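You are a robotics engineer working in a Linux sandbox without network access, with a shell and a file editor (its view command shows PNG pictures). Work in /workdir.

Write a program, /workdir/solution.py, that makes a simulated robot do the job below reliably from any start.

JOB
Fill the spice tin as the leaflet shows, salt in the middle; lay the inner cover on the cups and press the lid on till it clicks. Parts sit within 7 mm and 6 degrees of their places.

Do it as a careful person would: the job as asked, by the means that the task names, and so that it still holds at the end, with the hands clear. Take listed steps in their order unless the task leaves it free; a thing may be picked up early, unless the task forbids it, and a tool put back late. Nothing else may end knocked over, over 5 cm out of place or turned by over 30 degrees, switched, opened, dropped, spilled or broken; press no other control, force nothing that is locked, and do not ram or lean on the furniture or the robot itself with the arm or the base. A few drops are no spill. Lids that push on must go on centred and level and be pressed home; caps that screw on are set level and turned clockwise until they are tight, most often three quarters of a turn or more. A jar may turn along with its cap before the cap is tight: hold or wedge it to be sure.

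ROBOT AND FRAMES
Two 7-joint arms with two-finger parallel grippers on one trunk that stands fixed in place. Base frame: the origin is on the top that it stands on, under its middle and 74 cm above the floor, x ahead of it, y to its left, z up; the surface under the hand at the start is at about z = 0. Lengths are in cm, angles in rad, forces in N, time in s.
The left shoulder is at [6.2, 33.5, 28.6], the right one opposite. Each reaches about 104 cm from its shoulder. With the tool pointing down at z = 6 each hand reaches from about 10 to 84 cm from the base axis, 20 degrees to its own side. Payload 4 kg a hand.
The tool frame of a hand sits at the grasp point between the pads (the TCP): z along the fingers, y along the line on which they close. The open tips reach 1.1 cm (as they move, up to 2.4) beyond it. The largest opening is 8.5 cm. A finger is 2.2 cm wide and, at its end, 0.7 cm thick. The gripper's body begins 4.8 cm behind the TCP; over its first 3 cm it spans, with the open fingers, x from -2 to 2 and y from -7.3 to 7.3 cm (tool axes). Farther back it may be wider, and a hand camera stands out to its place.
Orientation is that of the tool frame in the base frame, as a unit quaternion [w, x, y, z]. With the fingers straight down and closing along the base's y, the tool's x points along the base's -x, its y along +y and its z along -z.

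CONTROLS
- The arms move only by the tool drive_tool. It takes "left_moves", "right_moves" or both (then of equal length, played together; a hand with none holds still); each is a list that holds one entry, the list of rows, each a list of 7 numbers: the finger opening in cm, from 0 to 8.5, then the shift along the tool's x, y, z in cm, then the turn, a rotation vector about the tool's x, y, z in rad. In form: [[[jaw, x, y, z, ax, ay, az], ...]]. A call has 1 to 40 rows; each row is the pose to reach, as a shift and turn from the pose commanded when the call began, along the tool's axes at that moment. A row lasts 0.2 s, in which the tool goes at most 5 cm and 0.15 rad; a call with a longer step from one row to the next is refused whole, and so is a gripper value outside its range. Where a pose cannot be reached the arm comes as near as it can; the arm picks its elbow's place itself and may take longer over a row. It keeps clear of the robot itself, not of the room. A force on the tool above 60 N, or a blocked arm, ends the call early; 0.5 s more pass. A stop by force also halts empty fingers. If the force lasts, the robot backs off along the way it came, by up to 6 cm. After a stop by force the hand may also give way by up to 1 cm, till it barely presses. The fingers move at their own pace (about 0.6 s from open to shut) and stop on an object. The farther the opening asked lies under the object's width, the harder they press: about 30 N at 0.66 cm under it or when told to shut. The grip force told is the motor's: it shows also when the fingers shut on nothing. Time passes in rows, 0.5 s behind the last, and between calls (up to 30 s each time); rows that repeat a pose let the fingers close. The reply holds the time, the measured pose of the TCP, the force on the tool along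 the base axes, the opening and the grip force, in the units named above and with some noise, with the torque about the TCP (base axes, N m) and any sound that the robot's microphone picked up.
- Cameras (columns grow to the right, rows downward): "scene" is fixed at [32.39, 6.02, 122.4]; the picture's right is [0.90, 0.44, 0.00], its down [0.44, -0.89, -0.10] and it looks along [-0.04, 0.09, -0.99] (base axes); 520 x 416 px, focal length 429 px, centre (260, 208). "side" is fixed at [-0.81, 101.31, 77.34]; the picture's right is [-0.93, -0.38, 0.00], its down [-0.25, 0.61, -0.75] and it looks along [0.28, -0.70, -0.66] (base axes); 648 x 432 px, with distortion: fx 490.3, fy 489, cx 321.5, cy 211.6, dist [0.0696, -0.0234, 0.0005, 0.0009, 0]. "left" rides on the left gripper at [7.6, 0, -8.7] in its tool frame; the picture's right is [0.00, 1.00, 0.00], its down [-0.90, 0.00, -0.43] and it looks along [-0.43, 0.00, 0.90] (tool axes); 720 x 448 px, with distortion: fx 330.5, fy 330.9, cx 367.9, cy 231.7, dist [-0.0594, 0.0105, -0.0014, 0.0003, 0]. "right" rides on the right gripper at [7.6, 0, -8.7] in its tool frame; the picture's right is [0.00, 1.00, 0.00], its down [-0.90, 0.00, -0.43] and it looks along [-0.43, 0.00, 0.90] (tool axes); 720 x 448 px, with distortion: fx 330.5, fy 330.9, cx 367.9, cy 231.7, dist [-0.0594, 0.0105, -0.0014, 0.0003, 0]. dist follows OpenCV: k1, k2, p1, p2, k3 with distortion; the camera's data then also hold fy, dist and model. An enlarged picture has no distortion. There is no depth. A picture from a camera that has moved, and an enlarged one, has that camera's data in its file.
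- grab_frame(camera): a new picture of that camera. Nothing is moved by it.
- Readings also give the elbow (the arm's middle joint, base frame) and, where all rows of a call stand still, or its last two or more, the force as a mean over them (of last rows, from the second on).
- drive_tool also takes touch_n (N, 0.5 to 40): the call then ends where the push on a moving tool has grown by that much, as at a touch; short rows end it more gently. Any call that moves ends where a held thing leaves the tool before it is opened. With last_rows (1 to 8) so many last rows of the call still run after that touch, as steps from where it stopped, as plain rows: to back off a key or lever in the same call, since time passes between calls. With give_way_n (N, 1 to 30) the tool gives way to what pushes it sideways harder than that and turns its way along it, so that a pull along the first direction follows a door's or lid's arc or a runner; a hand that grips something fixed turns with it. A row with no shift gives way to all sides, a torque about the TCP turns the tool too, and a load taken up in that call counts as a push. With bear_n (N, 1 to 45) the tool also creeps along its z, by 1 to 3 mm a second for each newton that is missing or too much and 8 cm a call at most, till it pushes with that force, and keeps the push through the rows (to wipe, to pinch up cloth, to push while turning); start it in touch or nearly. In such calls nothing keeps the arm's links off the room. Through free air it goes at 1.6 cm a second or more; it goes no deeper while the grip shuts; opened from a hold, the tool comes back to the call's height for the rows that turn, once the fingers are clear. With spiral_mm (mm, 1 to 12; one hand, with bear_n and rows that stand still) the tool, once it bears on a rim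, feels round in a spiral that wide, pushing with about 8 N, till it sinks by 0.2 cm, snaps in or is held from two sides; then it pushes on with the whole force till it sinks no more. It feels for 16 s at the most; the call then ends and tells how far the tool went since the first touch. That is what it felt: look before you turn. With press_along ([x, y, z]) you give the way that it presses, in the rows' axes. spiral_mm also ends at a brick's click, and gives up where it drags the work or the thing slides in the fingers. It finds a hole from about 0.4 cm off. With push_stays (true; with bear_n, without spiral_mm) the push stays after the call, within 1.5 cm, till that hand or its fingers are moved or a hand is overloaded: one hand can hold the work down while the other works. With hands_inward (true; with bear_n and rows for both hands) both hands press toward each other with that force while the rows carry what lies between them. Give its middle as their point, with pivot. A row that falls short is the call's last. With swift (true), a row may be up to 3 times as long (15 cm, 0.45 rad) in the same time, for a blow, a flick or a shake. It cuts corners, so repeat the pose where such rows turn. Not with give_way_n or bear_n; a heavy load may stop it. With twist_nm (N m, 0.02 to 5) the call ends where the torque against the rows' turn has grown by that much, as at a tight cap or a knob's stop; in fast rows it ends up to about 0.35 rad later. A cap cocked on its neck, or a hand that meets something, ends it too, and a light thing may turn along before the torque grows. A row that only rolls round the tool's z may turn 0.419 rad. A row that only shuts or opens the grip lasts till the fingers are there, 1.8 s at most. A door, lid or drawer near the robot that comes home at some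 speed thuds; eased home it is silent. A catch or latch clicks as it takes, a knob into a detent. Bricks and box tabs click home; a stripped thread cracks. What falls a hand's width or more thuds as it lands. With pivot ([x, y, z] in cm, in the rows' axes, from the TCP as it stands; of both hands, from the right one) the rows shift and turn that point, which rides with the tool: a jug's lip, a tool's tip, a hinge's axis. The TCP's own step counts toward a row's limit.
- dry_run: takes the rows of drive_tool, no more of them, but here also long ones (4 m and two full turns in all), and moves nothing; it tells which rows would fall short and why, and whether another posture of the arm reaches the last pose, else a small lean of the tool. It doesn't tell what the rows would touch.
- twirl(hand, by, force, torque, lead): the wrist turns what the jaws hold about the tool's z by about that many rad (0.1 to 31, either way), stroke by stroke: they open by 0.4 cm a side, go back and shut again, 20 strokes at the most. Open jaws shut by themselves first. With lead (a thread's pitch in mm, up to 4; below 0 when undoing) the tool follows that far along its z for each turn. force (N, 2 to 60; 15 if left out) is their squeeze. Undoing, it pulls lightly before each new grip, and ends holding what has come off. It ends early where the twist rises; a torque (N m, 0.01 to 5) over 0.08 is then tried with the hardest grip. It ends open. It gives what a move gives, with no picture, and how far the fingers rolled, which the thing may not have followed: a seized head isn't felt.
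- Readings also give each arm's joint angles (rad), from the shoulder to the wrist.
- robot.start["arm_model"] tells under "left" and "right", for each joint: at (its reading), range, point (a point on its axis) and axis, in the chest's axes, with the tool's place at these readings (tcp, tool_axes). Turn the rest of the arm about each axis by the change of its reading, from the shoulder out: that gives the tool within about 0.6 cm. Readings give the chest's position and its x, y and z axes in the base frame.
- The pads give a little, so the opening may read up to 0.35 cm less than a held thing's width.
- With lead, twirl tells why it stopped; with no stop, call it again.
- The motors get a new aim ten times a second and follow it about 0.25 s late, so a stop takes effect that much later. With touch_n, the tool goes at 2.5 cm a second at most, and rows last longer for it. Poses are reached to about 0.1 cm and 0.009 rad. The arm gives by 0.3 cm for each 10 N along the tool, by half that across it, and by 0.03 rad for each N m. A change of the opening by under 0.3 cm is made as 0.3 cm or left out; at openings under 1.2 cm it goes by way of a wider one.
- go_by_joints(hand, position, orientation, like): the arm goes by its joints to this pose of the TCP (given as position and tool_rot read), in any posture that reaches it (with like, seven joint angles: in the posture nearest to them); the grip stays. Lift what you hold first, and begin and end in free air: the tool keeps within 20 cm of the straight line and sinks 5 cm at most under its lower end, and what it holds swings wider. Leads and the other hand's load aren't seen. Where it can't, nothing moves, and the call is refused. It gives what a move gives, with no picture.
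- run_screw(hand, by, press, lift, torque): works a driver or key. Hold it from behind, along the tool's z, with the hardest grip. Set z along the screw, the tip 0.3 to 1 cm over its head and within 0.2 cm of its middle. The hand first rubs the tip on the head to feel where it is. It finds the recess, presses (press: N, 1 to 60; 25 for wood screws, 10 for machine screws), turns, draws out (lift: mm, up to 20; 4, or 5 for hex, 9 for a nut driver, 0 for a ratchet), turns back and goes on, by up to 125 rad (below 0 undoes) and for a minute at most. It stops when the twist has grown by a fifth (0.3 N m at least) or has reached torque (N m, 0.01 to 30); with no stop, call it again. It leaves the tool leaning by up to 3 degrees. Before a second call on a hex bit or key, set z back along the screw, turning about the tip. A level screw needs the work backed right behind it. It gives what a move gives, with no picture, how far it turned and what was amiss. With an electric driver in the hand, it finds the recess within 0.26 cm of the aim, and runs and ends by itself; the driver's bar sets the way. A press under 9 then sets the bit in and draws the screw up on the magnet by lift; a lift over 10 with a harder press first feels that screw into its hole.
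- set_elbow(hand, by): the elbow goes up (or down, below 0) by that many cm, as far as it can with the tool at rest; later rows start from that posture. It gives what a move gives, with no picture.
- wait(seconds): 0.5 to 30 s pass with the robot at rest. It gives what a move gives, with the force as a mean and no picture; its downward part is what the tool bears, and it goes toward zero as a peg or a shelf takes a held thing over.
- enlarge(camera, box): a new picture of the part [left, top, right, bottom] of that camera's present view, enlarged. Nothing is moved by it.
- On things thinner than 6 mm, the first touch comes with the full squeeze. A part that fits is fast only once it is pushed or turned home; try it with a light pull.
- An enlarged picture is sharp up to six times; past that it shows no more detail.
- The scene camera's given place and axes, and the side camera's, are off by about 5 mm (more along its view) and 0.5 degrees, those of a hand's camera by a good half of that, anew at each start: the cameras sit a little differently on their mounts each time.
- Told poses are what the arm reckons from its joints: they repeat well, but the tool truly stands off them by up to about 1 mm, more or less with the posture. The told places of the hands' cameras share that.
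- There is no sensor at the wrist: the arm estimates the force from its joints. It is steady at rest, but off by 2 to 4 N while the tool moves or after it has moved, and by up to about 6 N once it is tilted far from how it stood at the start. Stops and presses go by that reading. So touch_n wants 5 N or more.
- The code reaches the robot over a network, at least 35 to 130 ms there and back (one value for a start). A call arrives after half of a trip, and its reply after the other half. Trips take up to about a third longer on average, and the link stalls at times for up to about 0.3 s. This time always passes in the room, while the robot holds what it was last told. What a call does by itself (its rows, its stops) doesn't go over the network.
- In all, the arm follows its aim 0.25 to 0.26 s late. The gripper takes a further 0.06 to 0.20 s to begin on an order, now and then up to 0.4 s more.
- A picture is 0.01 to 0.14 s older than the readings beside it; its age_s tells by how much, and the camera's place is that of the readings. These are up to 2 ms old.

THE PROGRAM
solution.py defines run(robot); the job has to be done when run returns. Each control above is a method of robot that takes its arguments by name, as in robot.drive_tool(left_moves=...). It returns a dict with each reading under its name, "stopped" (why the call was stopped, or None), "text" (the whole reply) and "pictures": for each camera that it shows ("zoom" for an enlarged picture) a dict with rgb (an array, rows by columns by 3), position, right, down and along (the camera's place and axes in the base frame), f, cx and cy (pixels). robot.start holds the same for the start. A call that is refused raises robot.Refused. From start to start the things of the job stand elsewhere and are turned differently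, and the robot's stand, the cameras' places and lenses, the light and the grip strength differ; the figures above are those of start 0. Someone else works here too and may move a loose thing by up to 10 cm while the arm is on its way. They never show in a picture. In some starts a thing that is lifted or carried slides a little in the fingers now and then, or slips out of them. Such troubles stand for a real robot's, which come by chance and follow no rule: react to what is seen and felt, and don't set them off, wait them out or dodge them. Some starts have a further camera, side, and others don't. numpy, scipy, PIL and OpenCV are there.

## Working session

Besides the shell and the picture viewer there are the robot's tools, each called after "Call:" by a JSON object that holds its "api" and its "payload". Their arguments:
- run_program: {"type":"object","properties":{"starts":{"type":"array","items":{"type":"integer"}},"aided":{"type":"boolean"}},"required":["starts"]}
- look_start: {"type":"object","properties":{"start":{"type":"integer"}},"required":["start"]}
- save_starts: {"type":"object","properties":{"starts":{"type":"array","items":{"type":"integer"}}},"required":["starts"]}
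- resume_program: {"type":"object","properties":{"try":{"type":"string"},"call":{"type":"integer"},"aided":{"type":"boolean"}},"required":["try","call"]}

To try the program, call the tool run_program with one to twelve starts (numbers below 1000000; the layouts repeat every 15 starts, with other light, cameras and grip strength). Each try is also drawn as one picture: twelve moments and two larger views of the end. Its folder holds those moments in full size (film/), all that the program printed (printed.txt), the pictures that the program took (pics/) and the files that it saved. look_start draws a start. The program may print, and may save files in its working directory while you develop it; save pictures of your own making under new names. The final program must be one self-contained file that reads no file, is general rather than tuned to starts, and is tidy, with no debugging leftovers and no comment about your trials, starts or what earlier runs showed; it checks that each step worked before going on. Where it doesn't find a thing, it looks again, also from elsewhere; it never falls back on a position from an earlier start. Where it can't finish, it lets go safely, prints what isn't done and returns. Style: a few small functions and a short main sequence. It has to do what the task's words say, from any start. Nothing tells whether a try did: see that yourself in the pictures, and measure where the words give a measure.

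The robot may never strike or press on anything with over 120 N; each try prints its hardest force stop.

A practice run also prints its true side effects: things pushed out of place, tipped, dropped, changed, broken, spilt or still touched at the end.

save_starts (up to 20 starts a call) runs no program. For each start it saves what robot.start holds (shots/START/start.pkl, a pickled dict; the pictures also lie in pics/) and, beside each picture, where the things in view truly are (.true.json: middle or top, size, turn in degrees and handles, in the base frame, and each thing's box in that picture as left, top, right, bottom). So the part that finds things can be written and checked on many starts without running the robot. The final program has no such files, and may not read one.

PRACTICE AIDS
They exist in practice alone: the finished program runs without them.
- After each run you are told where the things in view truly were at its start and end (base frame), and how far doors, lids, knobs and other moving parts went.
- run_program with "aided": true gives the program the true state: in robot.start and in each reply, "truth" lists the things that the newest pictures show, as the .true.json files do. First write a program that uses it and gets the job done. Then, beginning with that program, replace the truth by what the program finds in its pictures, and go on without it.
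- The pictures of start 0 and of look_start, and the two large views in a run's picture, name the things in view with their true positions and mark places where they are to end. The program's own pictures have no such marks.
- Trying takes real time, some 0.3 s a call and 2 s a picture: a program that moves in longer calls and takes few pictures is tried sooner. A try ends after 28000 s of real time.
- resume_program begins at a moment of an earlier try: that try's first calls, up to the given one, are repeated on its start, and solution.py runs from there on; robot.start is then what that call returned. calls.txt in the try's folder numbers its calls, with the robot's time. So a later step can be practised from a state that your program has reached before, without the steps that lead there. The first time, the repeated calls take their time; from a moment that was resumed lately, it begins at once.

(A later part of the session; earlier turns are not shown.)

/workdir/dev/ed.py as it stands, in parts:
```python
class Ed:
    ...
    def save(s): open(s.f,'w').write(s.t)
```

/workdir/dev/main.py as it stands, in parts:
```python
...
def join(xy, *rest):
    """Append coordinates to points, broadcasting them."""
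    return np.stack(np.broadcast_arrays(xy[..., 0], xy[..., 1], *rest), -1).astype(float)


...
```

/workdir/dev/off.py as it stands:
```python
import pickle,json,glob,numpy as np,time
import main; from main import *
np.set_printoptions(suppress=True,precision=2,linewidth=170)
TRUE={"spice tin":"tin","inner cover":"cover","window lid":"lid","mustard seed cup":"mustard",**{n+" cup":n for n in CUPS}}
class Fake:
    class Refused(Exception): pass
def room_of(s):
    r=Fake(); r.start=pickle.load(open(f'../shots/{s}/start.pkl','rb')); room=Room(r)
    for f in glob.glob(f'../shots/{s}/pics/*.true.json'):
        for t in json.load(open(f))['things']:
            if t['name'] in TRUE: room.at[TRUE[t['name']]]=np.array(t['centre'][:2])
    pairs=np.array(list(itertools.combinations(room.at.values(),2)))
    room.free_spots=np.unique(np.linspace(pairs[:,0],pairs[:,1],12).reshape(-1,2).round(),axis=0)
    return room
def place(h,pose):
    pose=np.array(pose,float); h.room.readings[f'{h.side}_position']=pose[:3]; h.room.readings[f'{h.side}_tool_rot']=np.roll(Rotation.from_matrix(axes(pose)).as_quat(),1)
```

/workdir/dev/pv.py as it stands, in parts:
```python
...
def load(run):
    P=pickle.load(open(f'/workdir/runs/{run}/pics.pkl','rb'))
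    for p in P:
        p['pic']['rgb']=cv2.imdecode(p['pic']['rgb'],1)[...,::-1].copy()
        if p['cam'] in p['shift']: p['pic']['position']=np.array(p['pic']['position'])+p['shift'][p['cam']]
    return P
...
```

```bash
cd /workdir; sed -n 700,1060p dev/main.py
```

```text
    if not may_have_fallen:
        return
    lie, match = fit_lie(room, pics, name, xy)
    if match < 0.38:
        return
    pics += [look_at(room, lie[:2], way, 10 if shape is CUP else 3) for way in angle(lie[3:]) + turns(2)]
    if lie[5] > 0.99 and any(confirm(room, pic, name, lie[:2]) for pic in pics):
        return
    lie, match = fit_lie(room, pics, name, lie[:2])
    if match > 0.42:
        room.fallen[name] = lie, mouth_of(pics, name, lie) if shape is CUP else lie[3:]


def find(room, name):
    """Make sure that a thing's place is known, looking for it ever farther from where it was."""
    last, visited = room.at.get(name, room.at.get("tin", room.leaflet[:2])), []
    places = sorted(last + combinations(*[np.arange(-32, 33, 16)] * 2), key=lambda xy: norm(xy - last))
    while name in room.lost and name not in room.fallen:
        if not places:
            raise Hopeless(f"the {name} is nowhere to be seen")
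        hint = room.overview().get(name)
        visited.append(hint if hint is not None and all(norm(hint - xy) > 5 for xy in visited) else places.pop(0))
        with suppress(Trouble):
            search_at(room, name, visited[-1])


def look_into_tin(hand, twist=0.0):
    """A picture of the whole tin from above its middle."""
    find(hand.room, "tin")
    poses = join(hand.room.at["tin"], LOOK, turns(24), 0)
    hand.jaw = 8.5
    hand.go_above(poses, hand.strain(poses, 8.5) + 5 * np.abs(hand.twist(poses) - twist))
    return hand.picture()


def calibrate(hand):
    """Work out how the camera sits on the hand, from three looks at the tin with the hand turned between."""
    room, terms, misses = hand.room, [], []
    for twist in (np.pi / 2, 0, -np.pi / 2):
        pic = look_into_tin(hand, twist)
        centre, radius, share = fit_circle(pic, TIN, room.at["tin"], TIN.edge_z, (2.2, 0.5, 0.15))
        if share < 0.5:
            room.lost.add("tin")
            raise Trouble("the tin is not where it was")
        rim = pic["position"] + (np.r_[centre, TIN.edge_z] - pic["position"]) * TIN.edge_radius / radius
        terms += [np.c_[hand.rotation().as_matrix(), -np.eye(3, 2)]]
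        misses += [TIN.edge_z * UP - rim]
    terms, misses = np.vstack(terms), np.concatenate(misses)
    shift, tin = np.split(np.linalg.lstsq(terms, misses, rcond=None)[0], [3])
    if np.abs(terms @ np.r_[shift, tin] - misses).max() > 0.2:
        raise Trouble("the looks at the tin disagree")
    hand.camera_shift += shift
    room.put("tin", tin)


def inspect(hand):
    """Measure the tin and the top layer of what lies in it."""
    room, pic = hand.room, look_into_tin(hand)
    layers = [list(filter(room.in_tin, layer)) for layer in (["lid"], ["cover"], CUPS)]
    if not room.in_tin("lid"):
        locate(room, pic, "tin")
    seen = {} if room.in_tin("cover") else room.note(pic)
    for name in next(filter(None, layers), []):
        confirm(room, pic, name, seen.get(name, room.at[name]))
    room.stirred = False


def check_load(hand, pic):
    """Where the held thing's foot is in the tool frame; it is Trouble if that has slid in the fingers."""
    expected = hand.pose()[:3] + hand.rotation().apply(hand.load_offset)
    xy = measure(pic, SHAPES[hand.load], expected[:2], expected[2])
    if xy is None or norm(xy - expected[:2]) > 0.25:
        raise Trouble(f"the {hand.load} has slid in the fingers")
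    return hand.rotation().inv().apply(np.r_[xy, expected[2]] - hand.pose()[:3])


# ---------------------------------------------------------------- handling

def seat_poses(room, name, lean):
    """Poses that set a thing into the tin; beside a ring cup the fingers fit only along the wall."""
    shape, headings = SHAPES[name], angle(room.slot(name)) + turns(2) if name in RING else turns(24)
    poses = holding(room.at["tin"] + room.slot(name), shape.seat_z + shape.hold_z, headings, lean)
    return at_height(poses, CUP_RELEASE) if shape is CUP else poses


def delivers(hand, name, lean):
    """Whether the hand can set the thing into the tin when it holds it with that lean."""
    poses = seat_poses(hand.room, name, lean)
    return (lean == 0 or name not in CUPS) and np.isfinite(hand.strain(poses, SHAPES[name].hold_width)).any()


def grips(hand, name, xy, leans):
    """Poses that take a thing at xy, and their costs; a grip that can't go on into the tin costs more."""
    shape = SHAPES[name]
    poses = holding(xy[..., None, None, :], shape.hold_z, turns(24), leans[:, None])
    detour = np.array([[0 if delivers(hand, name, lean) else 15] for lean in leans])
    return poses, hand.strain(poses, shape.hold_width + 1.8, name) + detour


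def reach_down(hand, name, pose):
    if not hand.feel_down(np.array([at_height(pose, pose[2] + 1.5), pose]), 1.5, pose[2] + 0.3, force=8):
        raise Trouble(f"something is in the way of the grip on the {name}")


def take_hold(hand, name, hold):
    """Shut the fingers on a thing and tell whether they found it no wider than it should be."""
    hand.load, hand.hold = name, hold
    hand.set_jaw(hold.width - 1)
    return hand.read("grip_width") < hold.width + 0.25


def let_go(hand, xy):
    name, hand.load = hand.load, None
    hand.set_jaw(hand.hold.width + 0.55)
    hand.room.put(name, xy)
    hand.rise()


def pick_up(hand, name, poses, costs):
    room, shape = hand.room, SHAPES[name]
    hand.jaw = shape.hold_width + 1.8
    heading, lean = hand.go_above(poses, costs)[3:]
    for height in (3.5, 0):
        reach_down(hand, name, holding(locate(room, hand.picture(), name), shape.hold_z + height, heading, lean))
    held = take_hold(hand, name, Hold(shape.hold_width, shape.hold_z, lean))
    xy = measure(hand.picture(), shape, room.at[name])
    if not held or xy is None or norm(xy - room.at[name]) > 0.5:
        let_go(hand, room.at[name])
        raise Trouble(f"the grip on the {name} is not right")
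    hand.load_offset = hand.rotation().inv().apply(np.r_[xy, 0] - hand.pose()[:3])
    hand.rise()
    hand.load_offset = check_load(hand, hand.picture())


def set_down(hand):
    """Put the load on a free spot of the table from which a hand can take it into the tin."""
    room, name, shape = hand.room, hand.load, SHAPES[hand.load]
    spots = join(room.free_spots[norm(room.free_spots - room.at["tin"]) > TIN.radius], 0)
    free = np.minimum(room.gap_to_things(spots, name), room.gap_to_fixtures(spots)) - shape.radius
    spots, free = spots[free > 1.5, :2], free[free > 1.5]
    onward = [grips(other, name, spots, LEANS[:1])[1].min((1, 2)) + 10 * other.setbacks for other in room.hands]
    costs = 0.2 * norm(spots - hand.pose()[:2]) + 2 * shortfall(free, 6) + 2 * np.min(onward, 0).clip(0, 40)
    poses = holding(spots[:, None], hand.hold.z, turns(12), hand.hold.lean)
    pose = hand.go_above(poses, hand.strain(poses, hand.hold.width + 1, name) + costs[:, None])
    hand.move(at_height(pose, pose[2] + 2.5), 2)
    hand.feel_down(at_height(pose, pose[2] - 1), 0.25, pose[2] + 0.4)
    let_go(hand, pose[:2] - PAD * np.sin(pose[4]) * unit(pose[3]))


def press_home(hand):
    """Push the held lid straight down, harder each time, and tell whether it clicked."""
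    for force in (25, 35, 45):
        if not hand.room.clicked:
            hand.follow(hand.pose() - [0, 0, 3.4, 0, 0], 0.1, touch_n=force)
    return hand.room.clicked


def set_into_tin(hand):
    """Lower the load to its seat and let go of it there."""
    room, name, shape = hand.room, hand.load, SHAPES[hand.load]
    poses = seat_poses(room, name, hand.hold.lean)
    pose = hand.go_above(poses, hand.strain(poses, hand.jaw))
    pic, room.stirred = hand.picture(), True
    check_load(hand, pic)
    if shape is CUP:
        locate(room, pic, "tin")
    elif norm(room.at["tin"] - room.note(pic).get("tin", room.at["tin"])) > 2:
        raise Trouble("the tin has moved")
    seat, offset = room.seat(name), hand.rotation().apply(hand.load_offset)
    pose[:2] = seat - offset[:2]
    rim, seated = TIN.height - offset[2], shape.seat_z - offset[2]
    if shape is CUP:
        off_wall = pose - np.r_[0.05 * room.slot(name), 0, 0, 0]
        path = np.array([at_height(off_wall, rim + 0.5), at_height(off_wall, rim - 1), at_height(pose, rim - 1.5)])
        arrived = hand.feel_down(path, 0.5, rim - 1.2) and hand.feel_down(pose, 0.3, pose[2] + 0.35)
    else:
        hand.move(at_height(pose, rim + 0.8), 1)
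        hand.move(at_height(pose, rim + 0.5), 0.1)
        arrived = hand.feel_down(at_height(pose, seated + 0.25), 0.2, seated + 0.45) and (
            press_home(hand) if shape is LID else hand.feel_down(at_height(pose, seated - 0.5), 0.08, seated + 0.12))
    if not arrived:
        raise Trouble(f"the {name} caught on its way in")
    let_go(hand, seat)


def fetch(room, name):
    """Take a thing from the table into the tin, or to where it can be taken on from."""
    hand, poses, costs = cheapest([(hand, *grips(hand, name, room.at[name], LEANS)) for hand in room.hands])
    if name not in CUPS:  # it will hide the tin from this hand's camera
        inspect(hand)
        if not all(map(room.in_place, PARTS[:PARTS.index(name)])):
            return
    pick_up(hand, name, poses, costs)
    (set_into_tin if delivers(hand, name, hand.hold.lean) else set_down)(hand)


def reseat(room, name):
    """Take a cup that stands wrongly in the tin by the inside of its rim, and set it in its place."""
    outward = np.array([room.at[name] - room.at["tin"], room.slot(name)])
    headings = np.where(norm(outward) > 2, angle(outward), angle(max(outward, key=norm)))
    headings[1] = headings[0] + wrap(2 * (headings[1] - headings[0])) / 2
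    poses = join(room.at["tin"] + outward, CUP.seat_z + CUP.height - 0.6 + TIPS, headings + turns(2)[:, None], 0)
    hand, starts, costs = cheapest([(hand, poses[:, 0], hand.strain(poses, 4.6).sum(1) + 5 * hand.parked)
                                    for hand in room.hands])
    hand.jaw, room.stirred = 1.5, True
    start = hand.go_above(starts, costs)
    goal, lift = poses[norm(starts - start).argmin(), 1], 0.2 if norm(outward[1] - outward[0]) < 1 else 5.5
    hand.move(at_height(start, start[2] + 2), 2)
    if not hand.feel_down(start, 0.3, start[2] + 0.3):
        raise Trouble(f"the fingers do not get into the {name}")
    hand.set_jaw(4.6)
    hand.move(at_height(np.array([start, goal]), start[2] + lift), min(lift, 1))
    hand.feel_down(goal, 0.3, goal[2] + 0.3)
    hand.set_jaw(2.8)
    room.put(name, goal[:2])
    hand.rise()


# ---------------------------------------------------------------- righting what has fallen
# Grips are rows of a pose, a Hold and a cost.

def side_grips(shape, lie, top, upright):
    """Grips across a fallen thing whose upper end points to `top`, to set it down upright or else on its side."""
    holds = [shape.hold_z] if shape is not CUP else [3.4, 2.0] if upright else [3.5, 2.25, 1.0]
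    hold, heading, lean = combinations(holds, angle(top) + turns(24), np.linspace(-0.8, 0.8, 17)).T
    pads = lie[:3] + (hold - shape.edge_z / 2)[:, None] * top
    pitch, roll = np.arctan2(unit(heading) @ top[:2], top[2]), np.abs(unit(heading + np.pi / 2) @ top[:2])
    level = lean - pitch + (0 if upright else np.copysign(np.pi / 2, pitch))
    rest_lean = level.clip(-1.1, 0.8)
    tilt = np.abs(level - rest_lean)  # what is left for the thing to settle by itself
    rest_z = hold * np.cos(tilt) + shape.radius * np.sin(tilt) if upright else shape.radius
    cost = 60 * roll + 15 * np.abs(level) + 20 * tilt + (0 if upright else 45)
    details = np.broadcast_arrays(shape.hold_width, rest_z, rest_lean, cost)
    return np.column_stack([holding(pads[:, :2], pads[:, 2], heading, lean), *details])[(roll < 0.45) & (tilt < 0.5)]


def end_grips(lie):
    """Grips on the top of a lying cup's two ends, for when the fingers have no room at its sides."""
    high, aside, heading = combinations([1.2, 2.2], [-1.2, 0, 1.2], angle(lie[3:]) + np.pi / 2 + turns(2)).T
    poses = holding(lie[:2] + aside[:, None] * unit(heading), lie[2] + high, heading, 0)
    cost = 55 + 5 * (high + np.abs(aside)) + 100 * lie[5]
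    return np.column_stack([poses, *np.broadcast_arrays(CUP.height, CUP.radius + high, 0, cost)])


def grips_on_fallen(room, shape, lie, top):
    """The grips that stand a thing up, or that lay a cup on the table, where its two ends can be told apart."""
    lying, options = shape is CUP and lie[5] < 0.35, []
    if top is not None and not (lying and room.over_tin(lie[:2])):
        options.append(side_grips(shape, lie, top, upright=True))
    if shape is CUP:
        options.append(side_grips(shape, lie, lie[3:], upright=False))
    if lying:
        options.append(end_grips(lie))
    poses, holds, costs = np.hsplit(np.vstack(options).repeat(3, 0), [5, 8])
    across, off_centre = unit(poses[:, 3] + np.pi / 2), np.resize([-0.3, 0, 0.3], costs.shape)
    poses[:, :2] += off_centre * across
    fingers = poses[:, :2] + np.multiply.outer([-0.5, 0.5], (holds[:, :1] + FINGER_ROOM) * across)
    astride_wall = np.not_equal(*(norm(fingers - room.at["tin"]) < TIN.radius)) & (poses[:, 2] - TIPS < TIN.height)
    again = sum((norm(poses[:, :3] - tried[:3]) < 4) * np.cos(poses[:, 3] - tried[3]) ** 2 for tried in room.tried)
    return poses, holds, np.where(astride_wall, np.inf, (costs + 20 * np.abs(off_centre))[:, 0] + 30 * again)


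def rescue(room, name):
    """Take a thing that has fallen askew, turn it level in the air and set it down on the table."""
    shape, (lie, top) = SHAPES[name], room.fallen.pop(name)
    if room.clicked:
        raise Hopeless("the lid clicked, but is not seen in its place")
    poses, holds, costs = grips_on_fallen(room, shape, lie, top)
    jaws, room.at[name], room.stirred = holds[:, 0] + FINGER_ROOM, lie[:2], True
    hand, poses, costs = cheapest([
        (hand, poses, costs + hand.strain(poses, jaws) + 80 * shortfall(hand.clearance(poses, jaws, name), 0.3))
        for hand in room.hands])
    pose = hand.go_above(poses, costs)
    hold = Hold(*holds[norm(poses - pose).argmin()])
    hand.jaw = hold.width + FINGER_ROOM
    room.tried.append(pose)
    reach_down(hand, name, pose)
    if take_hold(hand, name, hold):
        hand.rise(CRUISE + shape.radius * norm(lie[3:5]))
        set_down(hand)
    else:
        let_go(hand, lie[:2])
    room.lost.add(name)


# ---------------------------------------------------------------- the job

def free_hands(room):
    """Set down what is held and lift the hands clear."""
    for hand in room.hands:
        if hand.load:
            set_down(hand)
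        hand.rise()


def persist(room, step, *arguments):
    """Do a step; after a mishap, get the hands free and begin it again from what is seen then."""
    for hand in room.hands:
        hand.setbacks = 0
    for _ in range(ATTEMPTS):
        try:
            free_hands(room)
            return step(*arguments)
        except Trouble as trouble:
            reason = trouble
    raise Hopeless(reason)


def survey(room):
    """Find every thing, and the stretch of table between them."""
    for hand in room.hands:
        hand.park()
        room.note(hand.picture())
    room.overview()
    for name in ["tin"] + PARTS:
        find(room, name)
    pairs = np.array(list(itertools.combinations(room.at.values(), 2)))
    room.free_spots = np.unique(np.linspace(pairs[:, 0], pairs[:, 1], 12).reshape(-1, 2).round(), axis=0)


def assemble(room, names):
    """Work until the camera has shown all of these parts in their places."""
    for _ in range(ATTEMPTS):
        lost = [name for name in names if name in room.lost]
        wrong = [name for name in names if not room.in_place(name)]
        if lost:
            find(room, lost[-1])
            if lost[-1] in room.fallen:
                rescue(room, lost[-1])
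        elif room.stirred:
            inspect(hand_at_work(room))
        elif not wrong:
            return
        elif not room.in_tin(wrong[0]):
            fetch(room, wrong[0])
        elif wrong[0] in CUPS:
            reseat(room, wrong[0])
        else:
            room.lost.add(wrong[0])
    raise Hopeless("the parts do not stay in their places")


def run(robot):
    room, done = Room(robot), 0
    try:
        persist(room, survey, room)
        for hand in room.hands:
            persist(room, calibrate, hand)
        while done < len(PARTS):
            persist(room, assemble, room, PARTS[:done + 1])
            done += 1
    except Hopeless as reason:
        print(f"Not in place: {', '.join(PARTS[done:])} ({reason}).")
    for hand in room.hands:
        with suppress(Hopeless):
            persist(room, hand.park)
```

```bash
cd /workdir; cp dev/main.py solution.py; cp dev/main.py dev/main_v5.py; python3 -m pyflakes solution.py 2>&1 | head; grep -n "truth\|open(\|pickle" solution.py
```

```text
python3.13: No module named pyflakes
```

Call:
{"api": "run_program", "payload": {"starts": [1000,1001,1002,1003,1004,1005,1006,1007,1008,1009,1010,1011]}}

```text
start 1000: the program ran to its end; ended at 512 s after 295 calls; force stops 0; side effects: none; picture: runs/031_start1000/film.png
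truly, at the start (base frame, cm): spice tin middle [33.2, 20.9, 3.7], turned -87.0 degrees; salt cup middle [21.0, 43.5, 2.3], turned -77.0 degrees; turmeric cup middle [17.0, 14.0, 2.3], turned -60.0 degrees; chilli cup middle [40.1, 35.4, 2.3], turned -94.0 degrees; coriander cup middle [31.3, 4.8, 2.3], turned -64.0 degrees; mustard seed cup middle [31.3, 38.7, 2.3], turned -97.0 degrees; fennel cup middle [15.1, 25.3, 2.3], turned -101.0 degrees; cumin cup middle [14.0, 2.1, 2.3], turned -64.0 degrees; inner cover middle [21.0, 58.2, 1.0], turned -97.0 degrees; window lid middle [34.5, -21.6, 1.9], turned -82.0 degrees; leaflet middle [59.1, 13.1, 13.3], turned -91.0 degrees
truly, at the end (base frame, cm): spice tin middle [33.2, 20.9, 3.7], turned -87.0 degrees; salt cup middle [33.4, 20.9, 2.7], turned -134.0 degrees; turmeric cup middle [36.2, 15.6, 2.7], turned -15.0 degrees; chilli cup middle [39.3, 20.9, 2.7], turned 117.0 degrees; coriander cup middle [36.4, 26.0, 2.7], turned 54.0 degrees; mustard seed cup middle [30.3, 26.2, 2.7], turned 174.0 degrees; fennel cup middle [27.3, 20.9, 2.7], turned -130.0 degrees; cumin cup middle [30.2, 15.7, 2.7], turned -132.0 degrees; inner cover middle [33.3, 20.7, 5.9], turned 178.0 degrees; window lid middle [33.2, 20.9, 8.1], turned -52.0 degrees

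start 1001: the program ran to its end; ended at 435 s after 259 calls; force stops 0; side effects: none; picture: runs/031_start1001/film.png
truly, at the start (base frame, cm): spice tin middle [34.9, 20.8, 3.7], turned -87.0 degrees; salt cup middle [12.0, 41.6, 2.3], turned -87.0 degrees; turmeric cup middle [12.2, 15.2, 2.3], turned -101.0 degrees; chilli cup middle [39.4, 35.2, 2.3], turned -91.0 degrees; coriander cup middle [40.4, 5.7, 2.3], turned -127.0 degrees; mustard seed cup middle [29.5, 43.5, 2.3], turned -77.0 degrees; fennel cup middle [17.4, 30.5, 2.3], turned -107.0 degrees; cumin cup middle [18.0, -2.2, 2.3], turned -79.0 degrees; inner cover middle [30.4, 63.0, 1.0], turned -88.0 degrees; window lid middle [40.5, -14.0, 1.9], turned -106.0 degrees; leaflet middle [56.3, 20.9, 13.3], turned -90.0 degrees
truly, at the end (base frame, cm): spice tin middle [35.0, 21.1, 3.7], turned -87.0 degrees; salt cup middle [35.1, 21.3, 2.7], turned -146.0 degrees; turmeric cup middle [38.0, 16.1, 2.7], turned -55.0 degrees; chilli cup middle [41.1, 21.2, 2.7], turned -149.0 degrees; coriander cup middle [38.1, 26.3, 2.7], turned -20.0 degrees; mustard seed cup middle [32.1, 26.4, 2.7], turned -165.0 degrees; fennel cup middle [29.1, 21.3, 2.7], turned 11.0 degrees; cumin cup middle [32.0, 16.0, 2.7], turned -93.0 degrees; inner cover middle [35.1, 21.2, 5.9], turned -148.0 degrees; window lid middle [35.0, 21.1, 8.1], turned -76.0 degrees

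start 1002: the program ran to its end; ended at 523 s after 317 calls; force stops 0; side effects: none; picture: runs/031_start1002/film.png
truly, at the start (base frame, cm): spice tin middle [32.1, 20.9, 3.7], turned -88.0 degrees; salt cup middle [23.3, 44.7, 2.3], turned -102.0 degrees; turmeric cup middle [15.1, 11.8, 2.3], turned -67.0 degrees; chilli cup middle [30.5, 34.9, 2.3], turned -91.0 degrees; coriander cup middle [32.4, 5.8, 2.3], turned -105.0 degrees; mustard seed cup middle [37.2, 43.3, 2.3], turned -65.0 degrees; fennel cup middle [12.0, 21.3, 2.3], turned -57.0 degrees; cumin cup middle [16.9, -6.0, 2.3], turned -67.0 degrees; inner cover middle [29.0, 61.3, 1.0], turned -83.0 degrees; window lid middle [31.2, -22.9, 1.9], turned -83.0 degrees; leaflet middle [57.1, 19.6, 13.3], turned -78.0 degrees
truly, at the end (base frame, cm): spice tin middle [32.2, 21.0, 3.7], turned -88.0 degrees; salt cup middle [32.1, 21.0, 2.7], turned -161.0 degrees; turmeric cup middle [35.1, 15.9, 2.7], turned -24.0 degrees; chilli cup middle [38.1, 21.1, 2.7], turned -15.0 degrees; coriander cup middle [35.1, 26.3, 2.7], turned 12.0 degrees; mustard seed cup middle [29.1, 26.1, 2.7], turned -139.0 degrees; fennel cup middle [26.2, 21.1, 2.7], turned 124.0 degrees; cumin cup middle [29.2, 15.9, 2.7], turned -84.0 degrees; inner cover middle [32.2, 20.9, 5.9], turned -158.0 degrees; window lid middle [32.2, 21.0, 8.1], turned -39.0 degrees

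start 1003: the program ran to its end; ended at 645 s after 375 calls; force stops 0; side effects: none; picture: runs/031_start1003/film.png
truly, at the start (base frame, cm): spice tin middle [28.6, 20.9, 3.7], turned -91.0 degrees; salt cup middle [21.1, 43.7, 2.3], turned -84.0 degrees; turmeric cup middle [14.0, 10.9, 2.3], turned -71.0 degrees; chilli cup middle [32.5, 35.2, 2.3], turned -89.0 degrees; coriander cup middle [31.8, 3.8, 2.3], turned -120.0 degrees; mustard seed cup middle [31.1, 44.0, 2.3], turned -68.0 degrees; fennel cup middle [23.4, 35.6, 2.3], turned -96.0 degrees; cumin cup middle [11.9, -0.1, 2.3], turned -103.0 degrees; inner cover middle [18.1, 60.1, 1.0], turned -88.0 degrees; window lid middle [40.4, -20.1, 1.9], turned -114.0 degrees; leaflet middle [58.7, 18.4, 13.3], turned -97.0 degrees
truly, at the end (base frame, cm): spice tin middle [28.9, 21.0, 3.7], turned -91.0 degrees; salt cup middle [29.1, 21.1, 2.7], turned -145.0 degrees; turmeric cup middle [31.9, 15.8, 2.7], turned -26.0 degrees; chilli cup middle [34.9, 21.1, 2.7], turned -102.0 degrees; mustard seed cup middle [25.8, 26.1, 2.7], turned -115.0 degrees; fennel cup middle [22.9, 21.0, 2.7], turned -168.0 degrees; cumin cup middle [25.9, 15.8, 2.7], turned -86.0 degrees; inner cover middle [28.9, 21.0, 5.9], turned -177.0 degrees; window lid middle [28.9, 21.0, 8.1], turned -70.0 degrees

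start 1004: the program ran to its end; ended at 488 s after 288 calls; force stops 0; side effects: none; picture: runs/031_start1004/film.png
truly, at the start (base frame, cm): spice tin middle [31.5, 19.8, 3.7], turned -91.0 degrees; salt cup middle [16.9, 43.2, 2.3], turned -78.0 degrees; turmeric cup middle [11.3, 12.8, 2.3], turned -76.0 degrees; chilli cup middle [37.7, 34.8, 2.3], turned -90.0 degrees; coriander cup middle [37.5, 2.0, 2.3], turned -117.0 degrees; mustard seed cup middle [25.5, 43.1, 2.3], turned -79.0 degrees; fennel cup middle [16.3, 24.2, 2.3], turned -123.0 degrees; cumin cup middle [12.8, 1.0, 2.3], turned -108.0 degrees; inner cover middle [32.5, 59.9, 1.0], turned -117.0 degrees; window lid middle [27.1, -18.2, 1.9], turned -88.0 degrees; leaflet middle [53.6, 14.8, 13.3], turned -91.0 degrees
truly, at the end (base frame, cm): spice tin middle [31.5, 19.8, 3.7], turned -91.0 degrees; turmeric cup middle [34.5, 14.5, 2.7], turned -49.0 degrees; chilli cup middle [37.6, 19.7, 2.7], turned -136.0 degrees; coriander cup middle [34.6, 24.9, 2.7], turned -14.0 degrees; mustard seed cup middle [28.6, 25.0, 2.7], turned -138.0 degrees; fennel cup middle [25.5, 19.9, 2.7], turned 41.0 degrees; cumin cup middle [28.5, 14.6, 2.7], turned 160.0 degrees; inner cover middle [31.6, 19.8, 5.9], turned 168.0 degrees; window lid middle [31.5, 19.8, 8.1], turned -43.0 degrees

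start 1005: the program ran to its end; ended at 466 s after 283 calls; force stops 0; side effects: none; picture: runs/031_start1005/film.png
truly, at the start (base frame, cm): spice tin middle [27.7, 20.7, 3.7], turned -94.0 degrees; salt cup middle [18.2, 43.4, 2.3], turned -93.0 degrees; turmeric cup middle [22.4, 4.3, 2.3], turned -98.0 degrees; chilli cup middle [32.8, 36.4, 2.3], turned -85.0 degrees; coriander cup middle [36.1, 3.3, 2.3], turned -89.0 degrees; mustard seed cup middle [41.1, 41.5, 2.3], turned -110.0 degrees; fennel cup middle [23.8, 35.3, 2.3], turned -83.0 degrees; cumin cup middle [17.5, -4.3, 2.3], turned -95.0 degrees; inner cover middle [33.6, 62.0, 1.0], turned -77.0 degrees; window lid middle [34.3, -23.3, 1.9], turned -109.0 degrees; leaflet middle [60.8, 31.1, 13.3], turned -93.0 degrees
truly, at the end (base frame, cm): spice tin middle [27.8, 20.7, 3.7], turned -94.0 degrees; salt cup middle [27.8, 20.6, 2.7], turned -169.0 degrees; turmeric cup middle [30.7, 15.5, 2.7], turned -84.0 degrees; chilli cup middle [33.7, 20.7, 2.7], turned -102.0 degrees; coriander cup middle [30.7, 25.9, 2.7], turned 16.0 degrees; mustard seed cup middle [24.7, 25.6, 2.7], turned -124.0 degrees; fennel cup middle [21.8, 20.7, 2.7], turned 169.0 degrees; cumin cup middle [24.9, 15.5, 2.7], turned -108.0 degrees; inner cover middle [27.8, 20.6, 5.9], turned -152.0 degrees; window lid middle [27.8, 20.7, 8.1], turned -49.0 degrees

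start 1006: the program ran to its end; ended at 519 s after 308 calls; force stops 0; side effects: none; picture: runs/031_start1006/film.png
truly, at the start (base frame, cm): spice tin middle [31.0, 19.9, 3.7], turned -88.0 degrees; salt cup middle [14.2, 41.8, 2.3], turned -112.0 degrees; turmeric cup middle [14.4, 17.3, 2.3], turned -120.0 degrees; chilli cup middle [30.4, 35.2, 2.3], turned -101.0 degrees; coriander cup middle [25.8, 4.4, 2.3], turned -103.0 degrees; mustard seed cup middle [33.9, 44.9, 2.3], turned -110.0 degrees; fennel cup middle [16.9, 27.1, 2.3], turned -92.0 degrees; cumin cup middle [13.5, 1.5, 2.3], turned -81.0 degrees; inner cover middle [34.6, 61.5, 1.0], turned -83.0 degrees; window lid middle [20.1, -18.1, 1.9], turned -88.0 degrees; leaflet middle [56.5, 13.4, 13.3], turned -101.0 degrees
truly, at the end (base frame, cm): spice tin middle [31.0, 20.0, 3.7], turned -87.0 degrees; salt cup middle [31.0, 20.2, 2.7], turned -174.0 degrees; turmeric cup middle [34.2, 14.9, 2.7], turned -46.0 degrees; chilli cup middle [37.0, 20.2, 2.7], turned -161.0 degrees; coriander cup middle [34.0, 25.2, 2.7], turned 31.0 degrees; mustard seed cup middle [28.0, 25.3, 2.7], turned -156.0 degrees; fennel cup middle [25.0, 20.2, 2.7], turned -94.0 degrees; inner cover middle [31.1, 20.0, 5.9], turned -143.0 degrees; window lid middle [31.0, 20.0, 8.1], turned -44.0 degrees

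start 1007: the program ran to its end; ended at 488 s after 285 calls; force stops 0; side effects: none; picture: runs/031_start1007/film.png
truly, at the start (base frame, cm): spice tin middle [30.9, 19.6, 3.7], turned -97.0 degrees; salt cup middle [14.9, 45.2, 2.3], turned -92.0 degrees; turmeric cup middle [12.8, 11.3, 2.3], turned -114.0 degrees; chilli cup middle [34.4, 35.1, 2.3], turned -100.0 degrees; coriander cup middle [38.5, 3.1, 2.3], turned -101.0 degrees; mustard seed cup middle [39.2, 46.1, 2.3], turned -106.0 degrees; fennel cup middle [25.1, 36.0, 2.3], turned -70.0 degrees; cumin cup middle [16.5, -0.7, 2.3], turned -99.0 degrees; inner cover middle [20.9, 60.0, 1.0], turned -98.0 degrees; window lid middle [40.5, -19.8, 1.9], turned -98.0 degrees; leaflet middle [57.4, 31.7, 13.3], turned -97.0 degrees
truly, at the end (base frame, cm): spice tin middle [30.9, 19.6, 3.7], turned -97.0 degrees; salt cup middle [30.9, 19.8, 2.7], turned -179.0 degrees; turmeric cup middle [33.7, 14.5, 2.7], turned -71.0 degrees; chilli cup middle [36.9, 19.7, 2.7], turned -130.0 degrees; coriander cup middle [34.0, 24.8, 2.7], turned 3.0 degrees; mustard seed cup middle [28.1, 25.0, 2.7], turned -166.0 degrees; fennel cup middle [24.9, 19.8, 2.7], turned -129.0 degrees; cumin cup middle [27.7, 14.5, 2.7], turned -145.0 degrees; inner cover middle [31.0, 19.7, 5.9], turned 172.0 degrees; window lid middle [30.9, 19.6, 8.1], turned -53.0 degrees

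start 1008: the program ran to its end; ended at 452 s after 259 calls; force stops 0; side effects: none; picture: runs/031_start1008/film.png
truly, at the start (base frame, cm): spice tin middle [31.1, 19.9, 3.7], turned -83.0 degrees; salt cup middle [19.6, 42.9, 2.3], turned -85.0 degrees; turmeric cup middle [22.4, 4.2, 2.3], turned -75.0 degrees; chilli cup middle [33.6, 35.4, 2.3], turned -87.0 degrees; coriander cup middle [35.2, 4.5, 2.3], turned -97.0 degrees; mustard seed cup middle [29.0, 44.1, 2.3], turned -106.0 degrees; fennel cup middle [11.7, 23.6, 2.3], turned -92.0 degrees; cumin cup middle [13.1, 7.0, 2.3], turned -99.0 degrees; inner cover middle [28.2, 59.1, 1.0], turned -98.0 degrees; window lid middle [32.2, -19.4, 1.9], turned -96.0 degrees; leaflet middle [57.4, 29.5, 13.3], turned -81.0 degrees
truly, at the end (base frame, cm): spice tin middle [31.3, 19.8, 3.7], turned -83.0 degrees; salt cup middle [31.3, 19.9, 2.7], turned -132.0 degrees; turmeric cup middle [34.3, 14.6, 2.7], turned -73.0 degrees; chilli cup middle [37.3, 19.8, 2.7], turned -163.0 degrees; coriander cup middle [34.2, 24.9, 2.7], turned 7.0 degrees; mustard seed cup middle [28.5, 25.1, 2.7], turned 150.0 degrees; fennel cup middle [25.3, 20.1, 2.7], turned -79.0 degrees; cumin cup middle [28.3, 14.7, 2.7], turned -113.0 degrees; inner cover middle [31.5, 19.9, 5.9], turned -173.0 degrees; window lid middle [31.3, 19.8, 8.1], turned -65.0 degrees

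start 1009: the program ran to its end; ended at 505 s after 304 calls; force stops 0; side effects: none; picture: runs/031_start1009/film.png
truly, at the start (base frame, cm): spice tin middle [31.3, 19.4, 3.7], turned -89.0 degrees; salt cup middle [13.5, 44.2, 2.3], turned -61.0 degrees; turmeric cup middle [14.3, 7.3, 2.3], turned -110.0 degrees; chilli cup middle [34.4, 34.1, 2.3], turned -99.0 degrees; coriander cup middle [33.7, 3.1, 2.3], turned -87.0 degrees; mustard seed cup middle [34.7, 44.3, 2.3], turned -104.0 degrees; fennel cup middle [25.7, 39.5, 2.3], turned -89.0 degrees; cumin cup middle [21.1, -2.8, 2.3], turned -61.0 degrees; inner cover middle [22.6, 59.9, 1.0], turned -79.0 degrees; window lid middle [37.6, -13.5, 1.9], turned -91.0 degrees; leaflet middle [55.3, 24.1, 13.3], turned -82.0 degrees
truly, at the end (base frame, cm): spice tin middle [31.2, 19.4, 3.7], turned -89.0 degrees; salt cup middle [31.3, 19.5, 2.7], turned -107.0 degrees; turmeric cup middle [34.3, 14.1, 2.7], turned -66.0 degrees; chilli cup middle [37.1, 19.5, 2.7], turned -23.0 degrees; coriander cup middle [34.0, 24.6, 2.7], turned -67.0 degrees; mustard seed cup middle [28.1, 24.5, 2.7], turned -171.0 degrees; fennel cup middle [25.2, 19.3, 2.7], turned -100.0 degrees; cumin cup middle [28.2, 14.1, 2.7], turned -62.0 degrees; inner cover middle [31.3, 19.4, 5.9], turned -172.0 degrees; window lid middle [31.2, 19.4, 8.1], turned -61.0 degrees

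start 1010: the program ran to its end; ended at 606 s after 323 calls; force stops 0; side effects: none; picture: runs/031_start1010/film.png
truly, at the start (base frame, cm): spice tin middle [23.7, 12.6, 3.7], turned -137.0 degrees; salt cup middle [18.2, 35.0, 2.3], turned -118.0 degrees; turmeric cup middle [2.3, 15.8, 2.3], turned -112.0 degrees; chilli cup middle [36.0, 21.0, 2.3], turned -130.0 degrees; coriander cup middle [9.6, 5.7, 2.3], turned -157.0 degrees; mustard seed cup middle [41.1, 27.8, 2.3], turned -149.0 degrees; fennel cup middle [27.6, 29.2, 2.3], turned -133.0 degrees; cumin cup middle [-7.1, 9.3, 2.3], turned -126.0 degrees; inner cover middle [52.2, 41.8, 1.0], turned -169.0 degrees; window lid middle [-5.4, -19.2, 1.9], turned -140.0 degrees; leaflet middle [46.1, -0.9, 13.3], turned -139.0 degrees
truly, at the end (base frame, cm): spice tin middle [23.9, 12.9, 3.7], turned -137.0 degrees; salt cup middle [24.0, 13.0, 2.7], turned 16.0 degrees; turmeric cup middle [22.4, 7.1, 2.7], turned -37.0 degrees; chilli cup middle [28.2, 8.7, 2.7], turned 155.0 degrees; coriander cup middle [29.6, 14.4, 2.7], turned -154.0 degrees; mustard seed cup middle [25.6, 18.7, 2.7], turned 122.0 degrees; fennel cup middle [19.6, 17.2, 2.7], turned 7.0 degrees; cumin cup middle [18.1, 11.4, 2.7], turned 130.0 degrees; inner cover middle [23.9, 13.0, 5.9], turned 131.0 degrees; window lid middle [23.9, 12.9, 8.1], turned -110.0 degrees

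start 1011: the program ran to its end; ended at 624 s after 344 calls; force stops 0; side effects: none; picture: runs/031_start1011/film.png
truly, at the start (base frame, cm): spice tin middle [29.8, 19.1, 3.7], turned -92.0 degrees; salt cup middle [16.5, 44.6, 2.3], turned -85.0 degrees; turmeric cup middle [11.7, 12.7, 2.3], turned -86.0 degrees; chilli cup middle [34.9, 36.0, 2.3], turned -96.0 degrees; coriander cup middle [20.7, 3.9, 2.3], turned -98.0 degrees; mustard seed cup middle [29.0, 44.5, 2.3], turned -86.0 degrees; fennel cup middle [21.6, 35.7, 2.3], turned -57.0 degrees; cumin cup middle [11.0, 0.8, 2.3], turned -66.0 degrees; inner cover middle [38.4, 60.9, 1.0], turned -120.0 degrees; window lid middle [26.0, -21.1, 1.9], turned -63.0 degrees; leaflet middle [62.3, 14.1, 13.3], turned -91.0 degrees
truly, at the end (base frame, cm): spice tin middle [29.8, 19.2, 3.7], turned -92.0 degrees; turmeric cup middle [32.7, 14.0, 2.7], turned -117.0 degrees; chilli cup middle [35.8, 19.0, 2.7], turned -56.0 degrees; coriander cup middle [32.8, 24.3, 2.7], turned -112.0 degrees; mustard seed cup middle [26.9, 24.4, 2.7], turned -132.0 degrees; fennel cup middle [23.7, 19.2, 2.7], turned -168.0 degrees; cumin cup middle [26.7, 14.1, 2.7], turned -173.0 degrees; inner cover middle [29.7, 19.2, 5.9], turned 165.0 degrees; window lid middle [29.8, 19.2, 8.1], turned -33.0 degrees
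```

```bash
cd /workdir; ls runs/031_start1003 runs/031_start1003/film; ls runs/031_start1003/pics | wc -l; ls runs/031_start1003/pics | tail -8; head -5 runs/031_start1003/calls.txt | cut -c1-250; for s in 1000 1001 1002 1003 1004 1005 1006 1007 1008 1009 1010 1011; do d=runs/031_start$s; echo "$s printed: $(cat $d/printed.txt | wc -c) slips: $(grep -c 'left the tool' $d/calls.txt) snap: $(grep -ci 'snap\|click' $d/calls.txt) thud: $(grep -ci thud $d/calls.txt)"; done; cat dev/ends.py | head -40
```

```text
runs/031_start1003:
calls.txt
film
film.png
pics
printed.txt
solution.py

runs/031_start1003/film:
00_0s.png
01_21s.png
02_64s.png
03_91s.png
04_114s.png
05_149s.png
06_213s.png
07_266s.png
08_335s.png
09_409s.png
10_558s.png
11_645s.png
224
402_right.json
402_right.png
404_right.json
404_right.png
408_right.json
408_right.png
417_right.json
417_right.png
1 7.1 s dry_run
2 11.1 s drive_tool
3 15.1 s drive_tool
4 15.2 s grab_frame
5 16.0 s dry_run
1000 printed: 0 slips: 0 snap: 0 thud: 0
1001 printed: 0 slips: 0 snap: 0 thud: 0
1002 printed: 0 slips: 0 snap: 0 thud: 0
1003 printed: 0 slips: 0 snap: 0 thud: 0
1004 printed: 0 slips: 0 snap: 0 thud: 0
1005 printed: 0 slips: 0 snap: 0 thud: 0
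1006 printed: 0 slips: 0 snap: 0 thud: 0
1007 printed: 0 slips: 0 snap: 0 thud: 0
1008 printed: 0 slips: 0 snap: 0 thud: 0
1009 printed: 0 slips: 0 snap: 0 thud: 0
1010 printed: 0 slips: 0 snap: 0 thud: 0
1011 printed: 0 slips: 0 snap: 0 thud: 0
import re,sys
from off import *; from pv import load, mont, Image
cases=[]
for run in sys.argv[1:]:
    P=load(run); last=None; seen=set()
    for l in open(f'../runs/{run}/log.txt'):
        m=re.search(r'#\d+ pic (\d+)',l)
        if m: last=int(m[1])
        m=re.search(r'RESCUE (\w+) \[([^\]]*)\] (None|\[[^\]]*\])',l)
        if m and m[1] in CUPS:
            lie=np.array(m[2].split(),float); lie[3:]=direction(lie[3:])
            key=(m[1],tuple((lie[:2]//6)),round(abs(lie[3])*2), np.sign(lie[3]*lie[4]))
            if key in seen: continue
            seen.add(key)
            cases.append(dict(run=run,name=m[1],lie=lie,top=m[3],pics=[p['pic'] for p in P[last-4:last+1] if p['cam']!='scene'],truth=P[last]['truth']))
pickle.dump(cases,open('ends.pkl','wb')); print(len(cases))
```

View /workdir/runs/031_start1003/film.png

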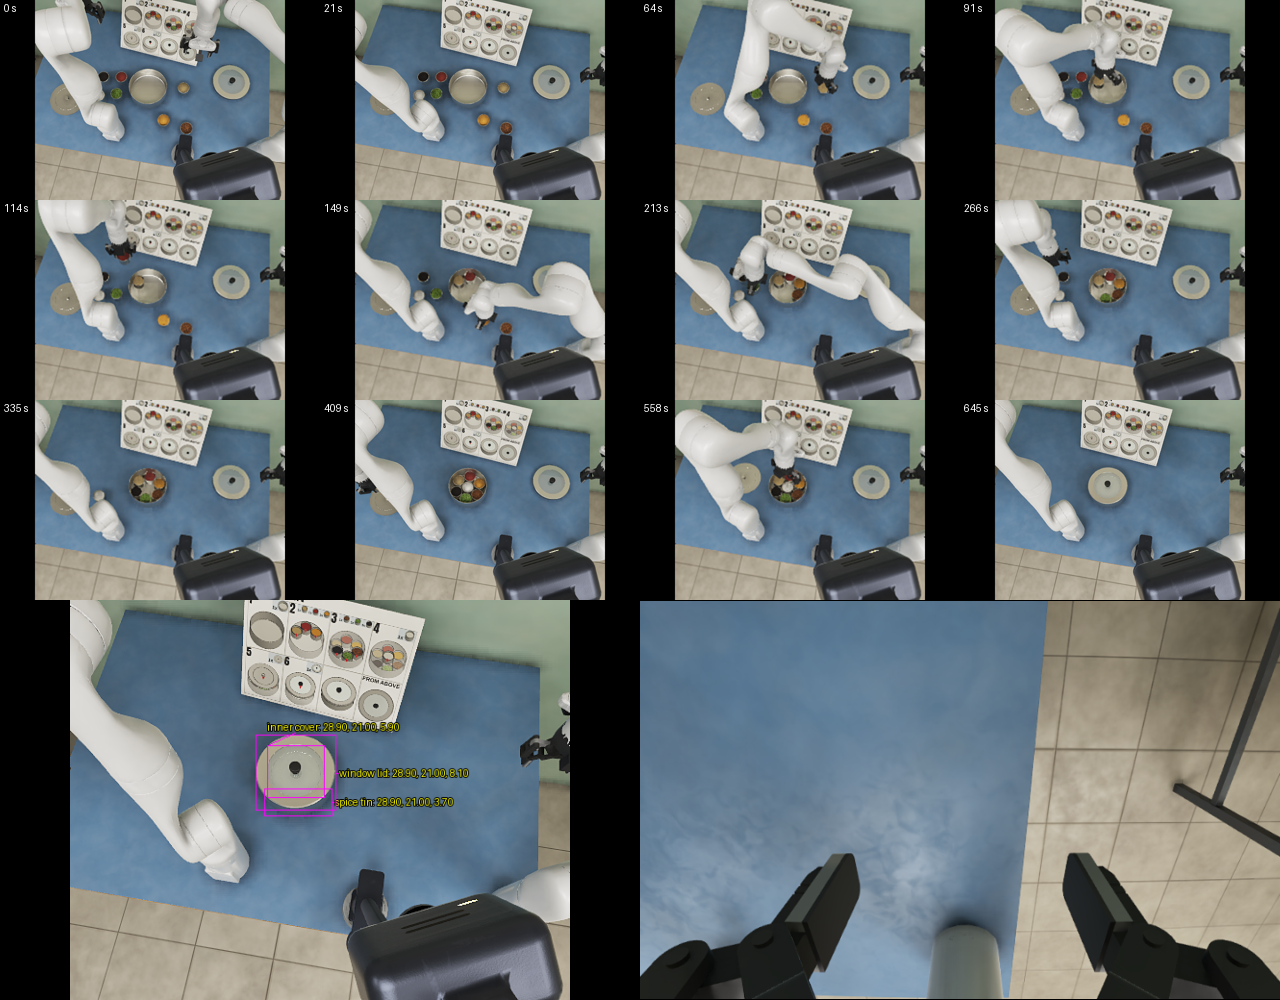

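```bash
cd /workdir; cat > dev/seq.py <<'E'
"""List, per try, the hand-camera pictures taken low down (grips) and their places."""
import sys, json, glob, os, numpy as np
for d in sys.argv[1:]:
    out=[]
    for f in sorted(glob.glob(d+'/pics/*.json')):
        j=json.load(open(f)); n=os.path.basename(f)[:-5]
        if 'scene' in n or 'side' in n: out.append(n[:3]+'S'); continue
        p=np.array(j['position']); 
        out.append(f"{n[:5]}({p[0]:.0f},{p[1]:.0f},{p[2]:.0f})")
    print(d,len(out)); print(' '.join(out))
E
python3 dev/seq.py runs/031_start1003 runs/031_start1001; grep -v "drive_tool$\|dry_run$\|grab_frame$" runs/031_start10*/calls.txt | head -30
```

```text
runs/031_start1003 112
000_l(33,45,44) 000_r(30,1,37) 000S 000S 006_r(42,-33,29) 010_l(13,76,29) 011S 016_r(23,26,26) 020_r(33,28,26) 023_r(37,20,26) 029_l(33,27,26) 033_l(35,17,26) 037_l(25,14,26) 040_l(38,-1,23) 043_l(37,-1,17) 046_l(37,-1,14) 049_l(37,-1,23) 053_l(35,33,23) 062_l(35,17,26) 065_l(39,42,23) 068_l(38,41,18) 073_l(46,36,23) 076_l(47,36,17) 079_l(47,36,14) 082_l(47,36,23) 085_l(42,21,23) 093_l(35,17,26) 100_r(17,19,23) 102_r(16,18,18) 106_r(16,18,14) 108_r(16,18,23) 111_r(28,22,23) 120_r(33,28,26) 123_r(18,6,23) 125_r(17,5,17) 129_r(17,5,14) 131_r(17,5,23) 134_r(30,22,23) 142_r(33,27,26) 146_r(24,42,24) 148_r(23,41,19) 151_r(23,41,15) 154_r(23,41,25) 164_r(16,17,23) 166_r(16,17,17) 169_r(16,17,14) 172_r(16,17,23) 175_r(31,21,23) 183_r(33,28,26) 189_l(39,49,23) 191_l(38,48,17) 194_l(38,48,14) 196_l(38,48,23) 209_r(19,14,23) 211_r(19,14,17) 214_r(19,14,14) 216_r(19,14,23) 220_r(22,33,23) 227_r(33,27,26) 233_l(30,50,20) 235_l(30,49,14) 238_l(30,49,11) 240_l(30,49,20) 250_l(38,48,23) 252_l(38,48,17) 255_l(38,48,14) 258_l(38,48,23) 261_l(36,17,23) 268_l(36,17,26) 271_l(36,17,26) 275_l(22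,67,23) 277_l(22,67,15) 280_l(22,67,11) 283S 286_l(38,34,26) 290_l(19,23,26) 294_l(38,12,26) 297_l(19,16,26) 301_l(38,26,26) 302S 305_l(29,68,26) 308_l(35,17,25) 311_l(36,17,26) 314_l(22,67,23) 316_l(22,67,15) 320_l(22,67,11) 322_l(22,67,23) 325_l(36,17,23) 335_l(36,17,26) 338_l(36,17,26) 341_l(38,49,23) 343_l(39,49,15) 346_l(39,49,12) 349S 352_l(42,29,26) 355_l(22,32,26) 359_l(31,10,26) 362_l(36,17,26) 365_l(36,17,26) 369_l(39,49,23) 371_l(39,49,15) 374_l(39,49,12) 376_l(39,49,23) 379_l(35,17,23) 389_l(36,17,26) 394_r(33,28,26) 397_r(49,-17,23) 399_r(48,-18,17) 402_r(48,-18,13) 404_r(48,-18,23) 408_r(33,27,23) 417_r(33,28,26)
runs/031_start1001 77
000_l(33,55,39) 000_r(30,1,36) 000S 000S 006_r(42,-33,29) 010_l(18,75,29) 011S 016_r(29,24,26) 020_r(39,27,26) 023_r(42,17,26) 029_l(39,27,26) 033_l(42,17,26) 037_l(33,14,26) 040_l(46,0,23) 043_l(46,0,18) 046_l(46,1,14) 049_l(46,0,23) 053_l(42,33,23) 062_l(42,17,26) 066_l(43,41,23) 068_l(43,42,17) 072_l(43,42,14) 074_l(43,42,23) 078_l(49,21,23) 086_l(42,19,26) 093_r(15,22,23) 095_r(14,23,17) 099_r(14,22,14) 101_r(14,22,23) 104_r(34,22,23) 113_r(39,28,26) 116_r(20,5,23) 118_r(20,5,17) 122_r(20,5,14) 124_r(20,5,23) 127_r(36,22,23) 136_r(39,28,26) 139_r(27,30,22) 141_r(27,30,16) 145_r(27,31,12) 147_r(27,31,21) 160_l(25,2,23) 162_l(25,3,17) 165_l(25,3,14) 167_l(25,3,23) 171_l(37,21,23) 179_l(43,19,26) 182_l(36,47,23) 184_l(36,47,17) 187_l(36,47,14) 190_l(36,47,23) 193_l(36,20,23) 201_l(42,19,26) 204_l(18,53,18) 206_l(18,52,13) 210_l(18,52,9) 212_l(18,52,18) 222_l(39,44,23) 224_l(39,44,18) 227_l(39,44,14) 229_l(39,44,23) 232_l(42,19,23) 240_l(42,19,26) 243_l(42,19,26) 246_l(36,68,23) 248_l(36,69,15) 252_l(36,69,11) 254_l(36,69,23) 257_l(42,19,23) 267_l(42,19,26) 272_r(39,28,26) 275_r(47,-10,23) 278_r(47,-10,16) 281_r(47,-10,13) 283_r(47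,-10,23) 286_r(39,28,23) 296_r(39,28,26)
runs/031_start1002/calls.txt:36 71.3 s set_elbow
runs/031_start1006/calls.txt:30 59.9 s set_elbow
runs/031_start1010/calls.txt:20 50.1 s set_elbow
runs/031_start1011/calls.txt:123 253.8 s set_elbow
runs/031_start1011/calls.txt:211 402.2 s set_elbow
```

```bash
cd /workdir; cat > dev/mm.py <<'E'
import sys,glob
from PIL import Image, ImageDraw
d=sys.argv[1]; ns=sys.argv[2:]
ims=[]
for n in ns:
    f=sorted(glob.glob(f'{d}/pics/{int(n):03d}_*.png'))[0]
    im=Image.open(f).convert('RGB').resize((480,299)); ImageDraw.Draw(im).text((4,4),f.split('/')[-1],fill=(255,255,0)); ims.append(im)
W=3; H=(len(ims)+W-1)//W
m=Image.new('RGB',(480*W,299*H))
for i,im in enumerate(ims): m.paste(im,(480*(i%W),299*(i//W)))
m.save('/workdir/dev/m1.png')
E
python3 dev/mm.py runs/031_start1003 277 280 283 286 305 320 322 325 335 341 346 349 352 359 365; sed -n 243,256p runs/031_start1003/calls.txt
```

```text
243 406.9 s drive_tool
244 408.7 s drive_tool
245 408.8 s grab_frame
246 410.7 s dry_run
247 414.1 s drive_tool
248 414.2 s grab_frame
249 415.0 s dry_run
250 419.8 s drive_tool
251 424.6 s drive_tool
252 424.7 s grab_frame
253 425.6 s dry_run
254 430.6 s drive_tool
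255 430.6 s grab_frame
256 437.1 s dry_run
```

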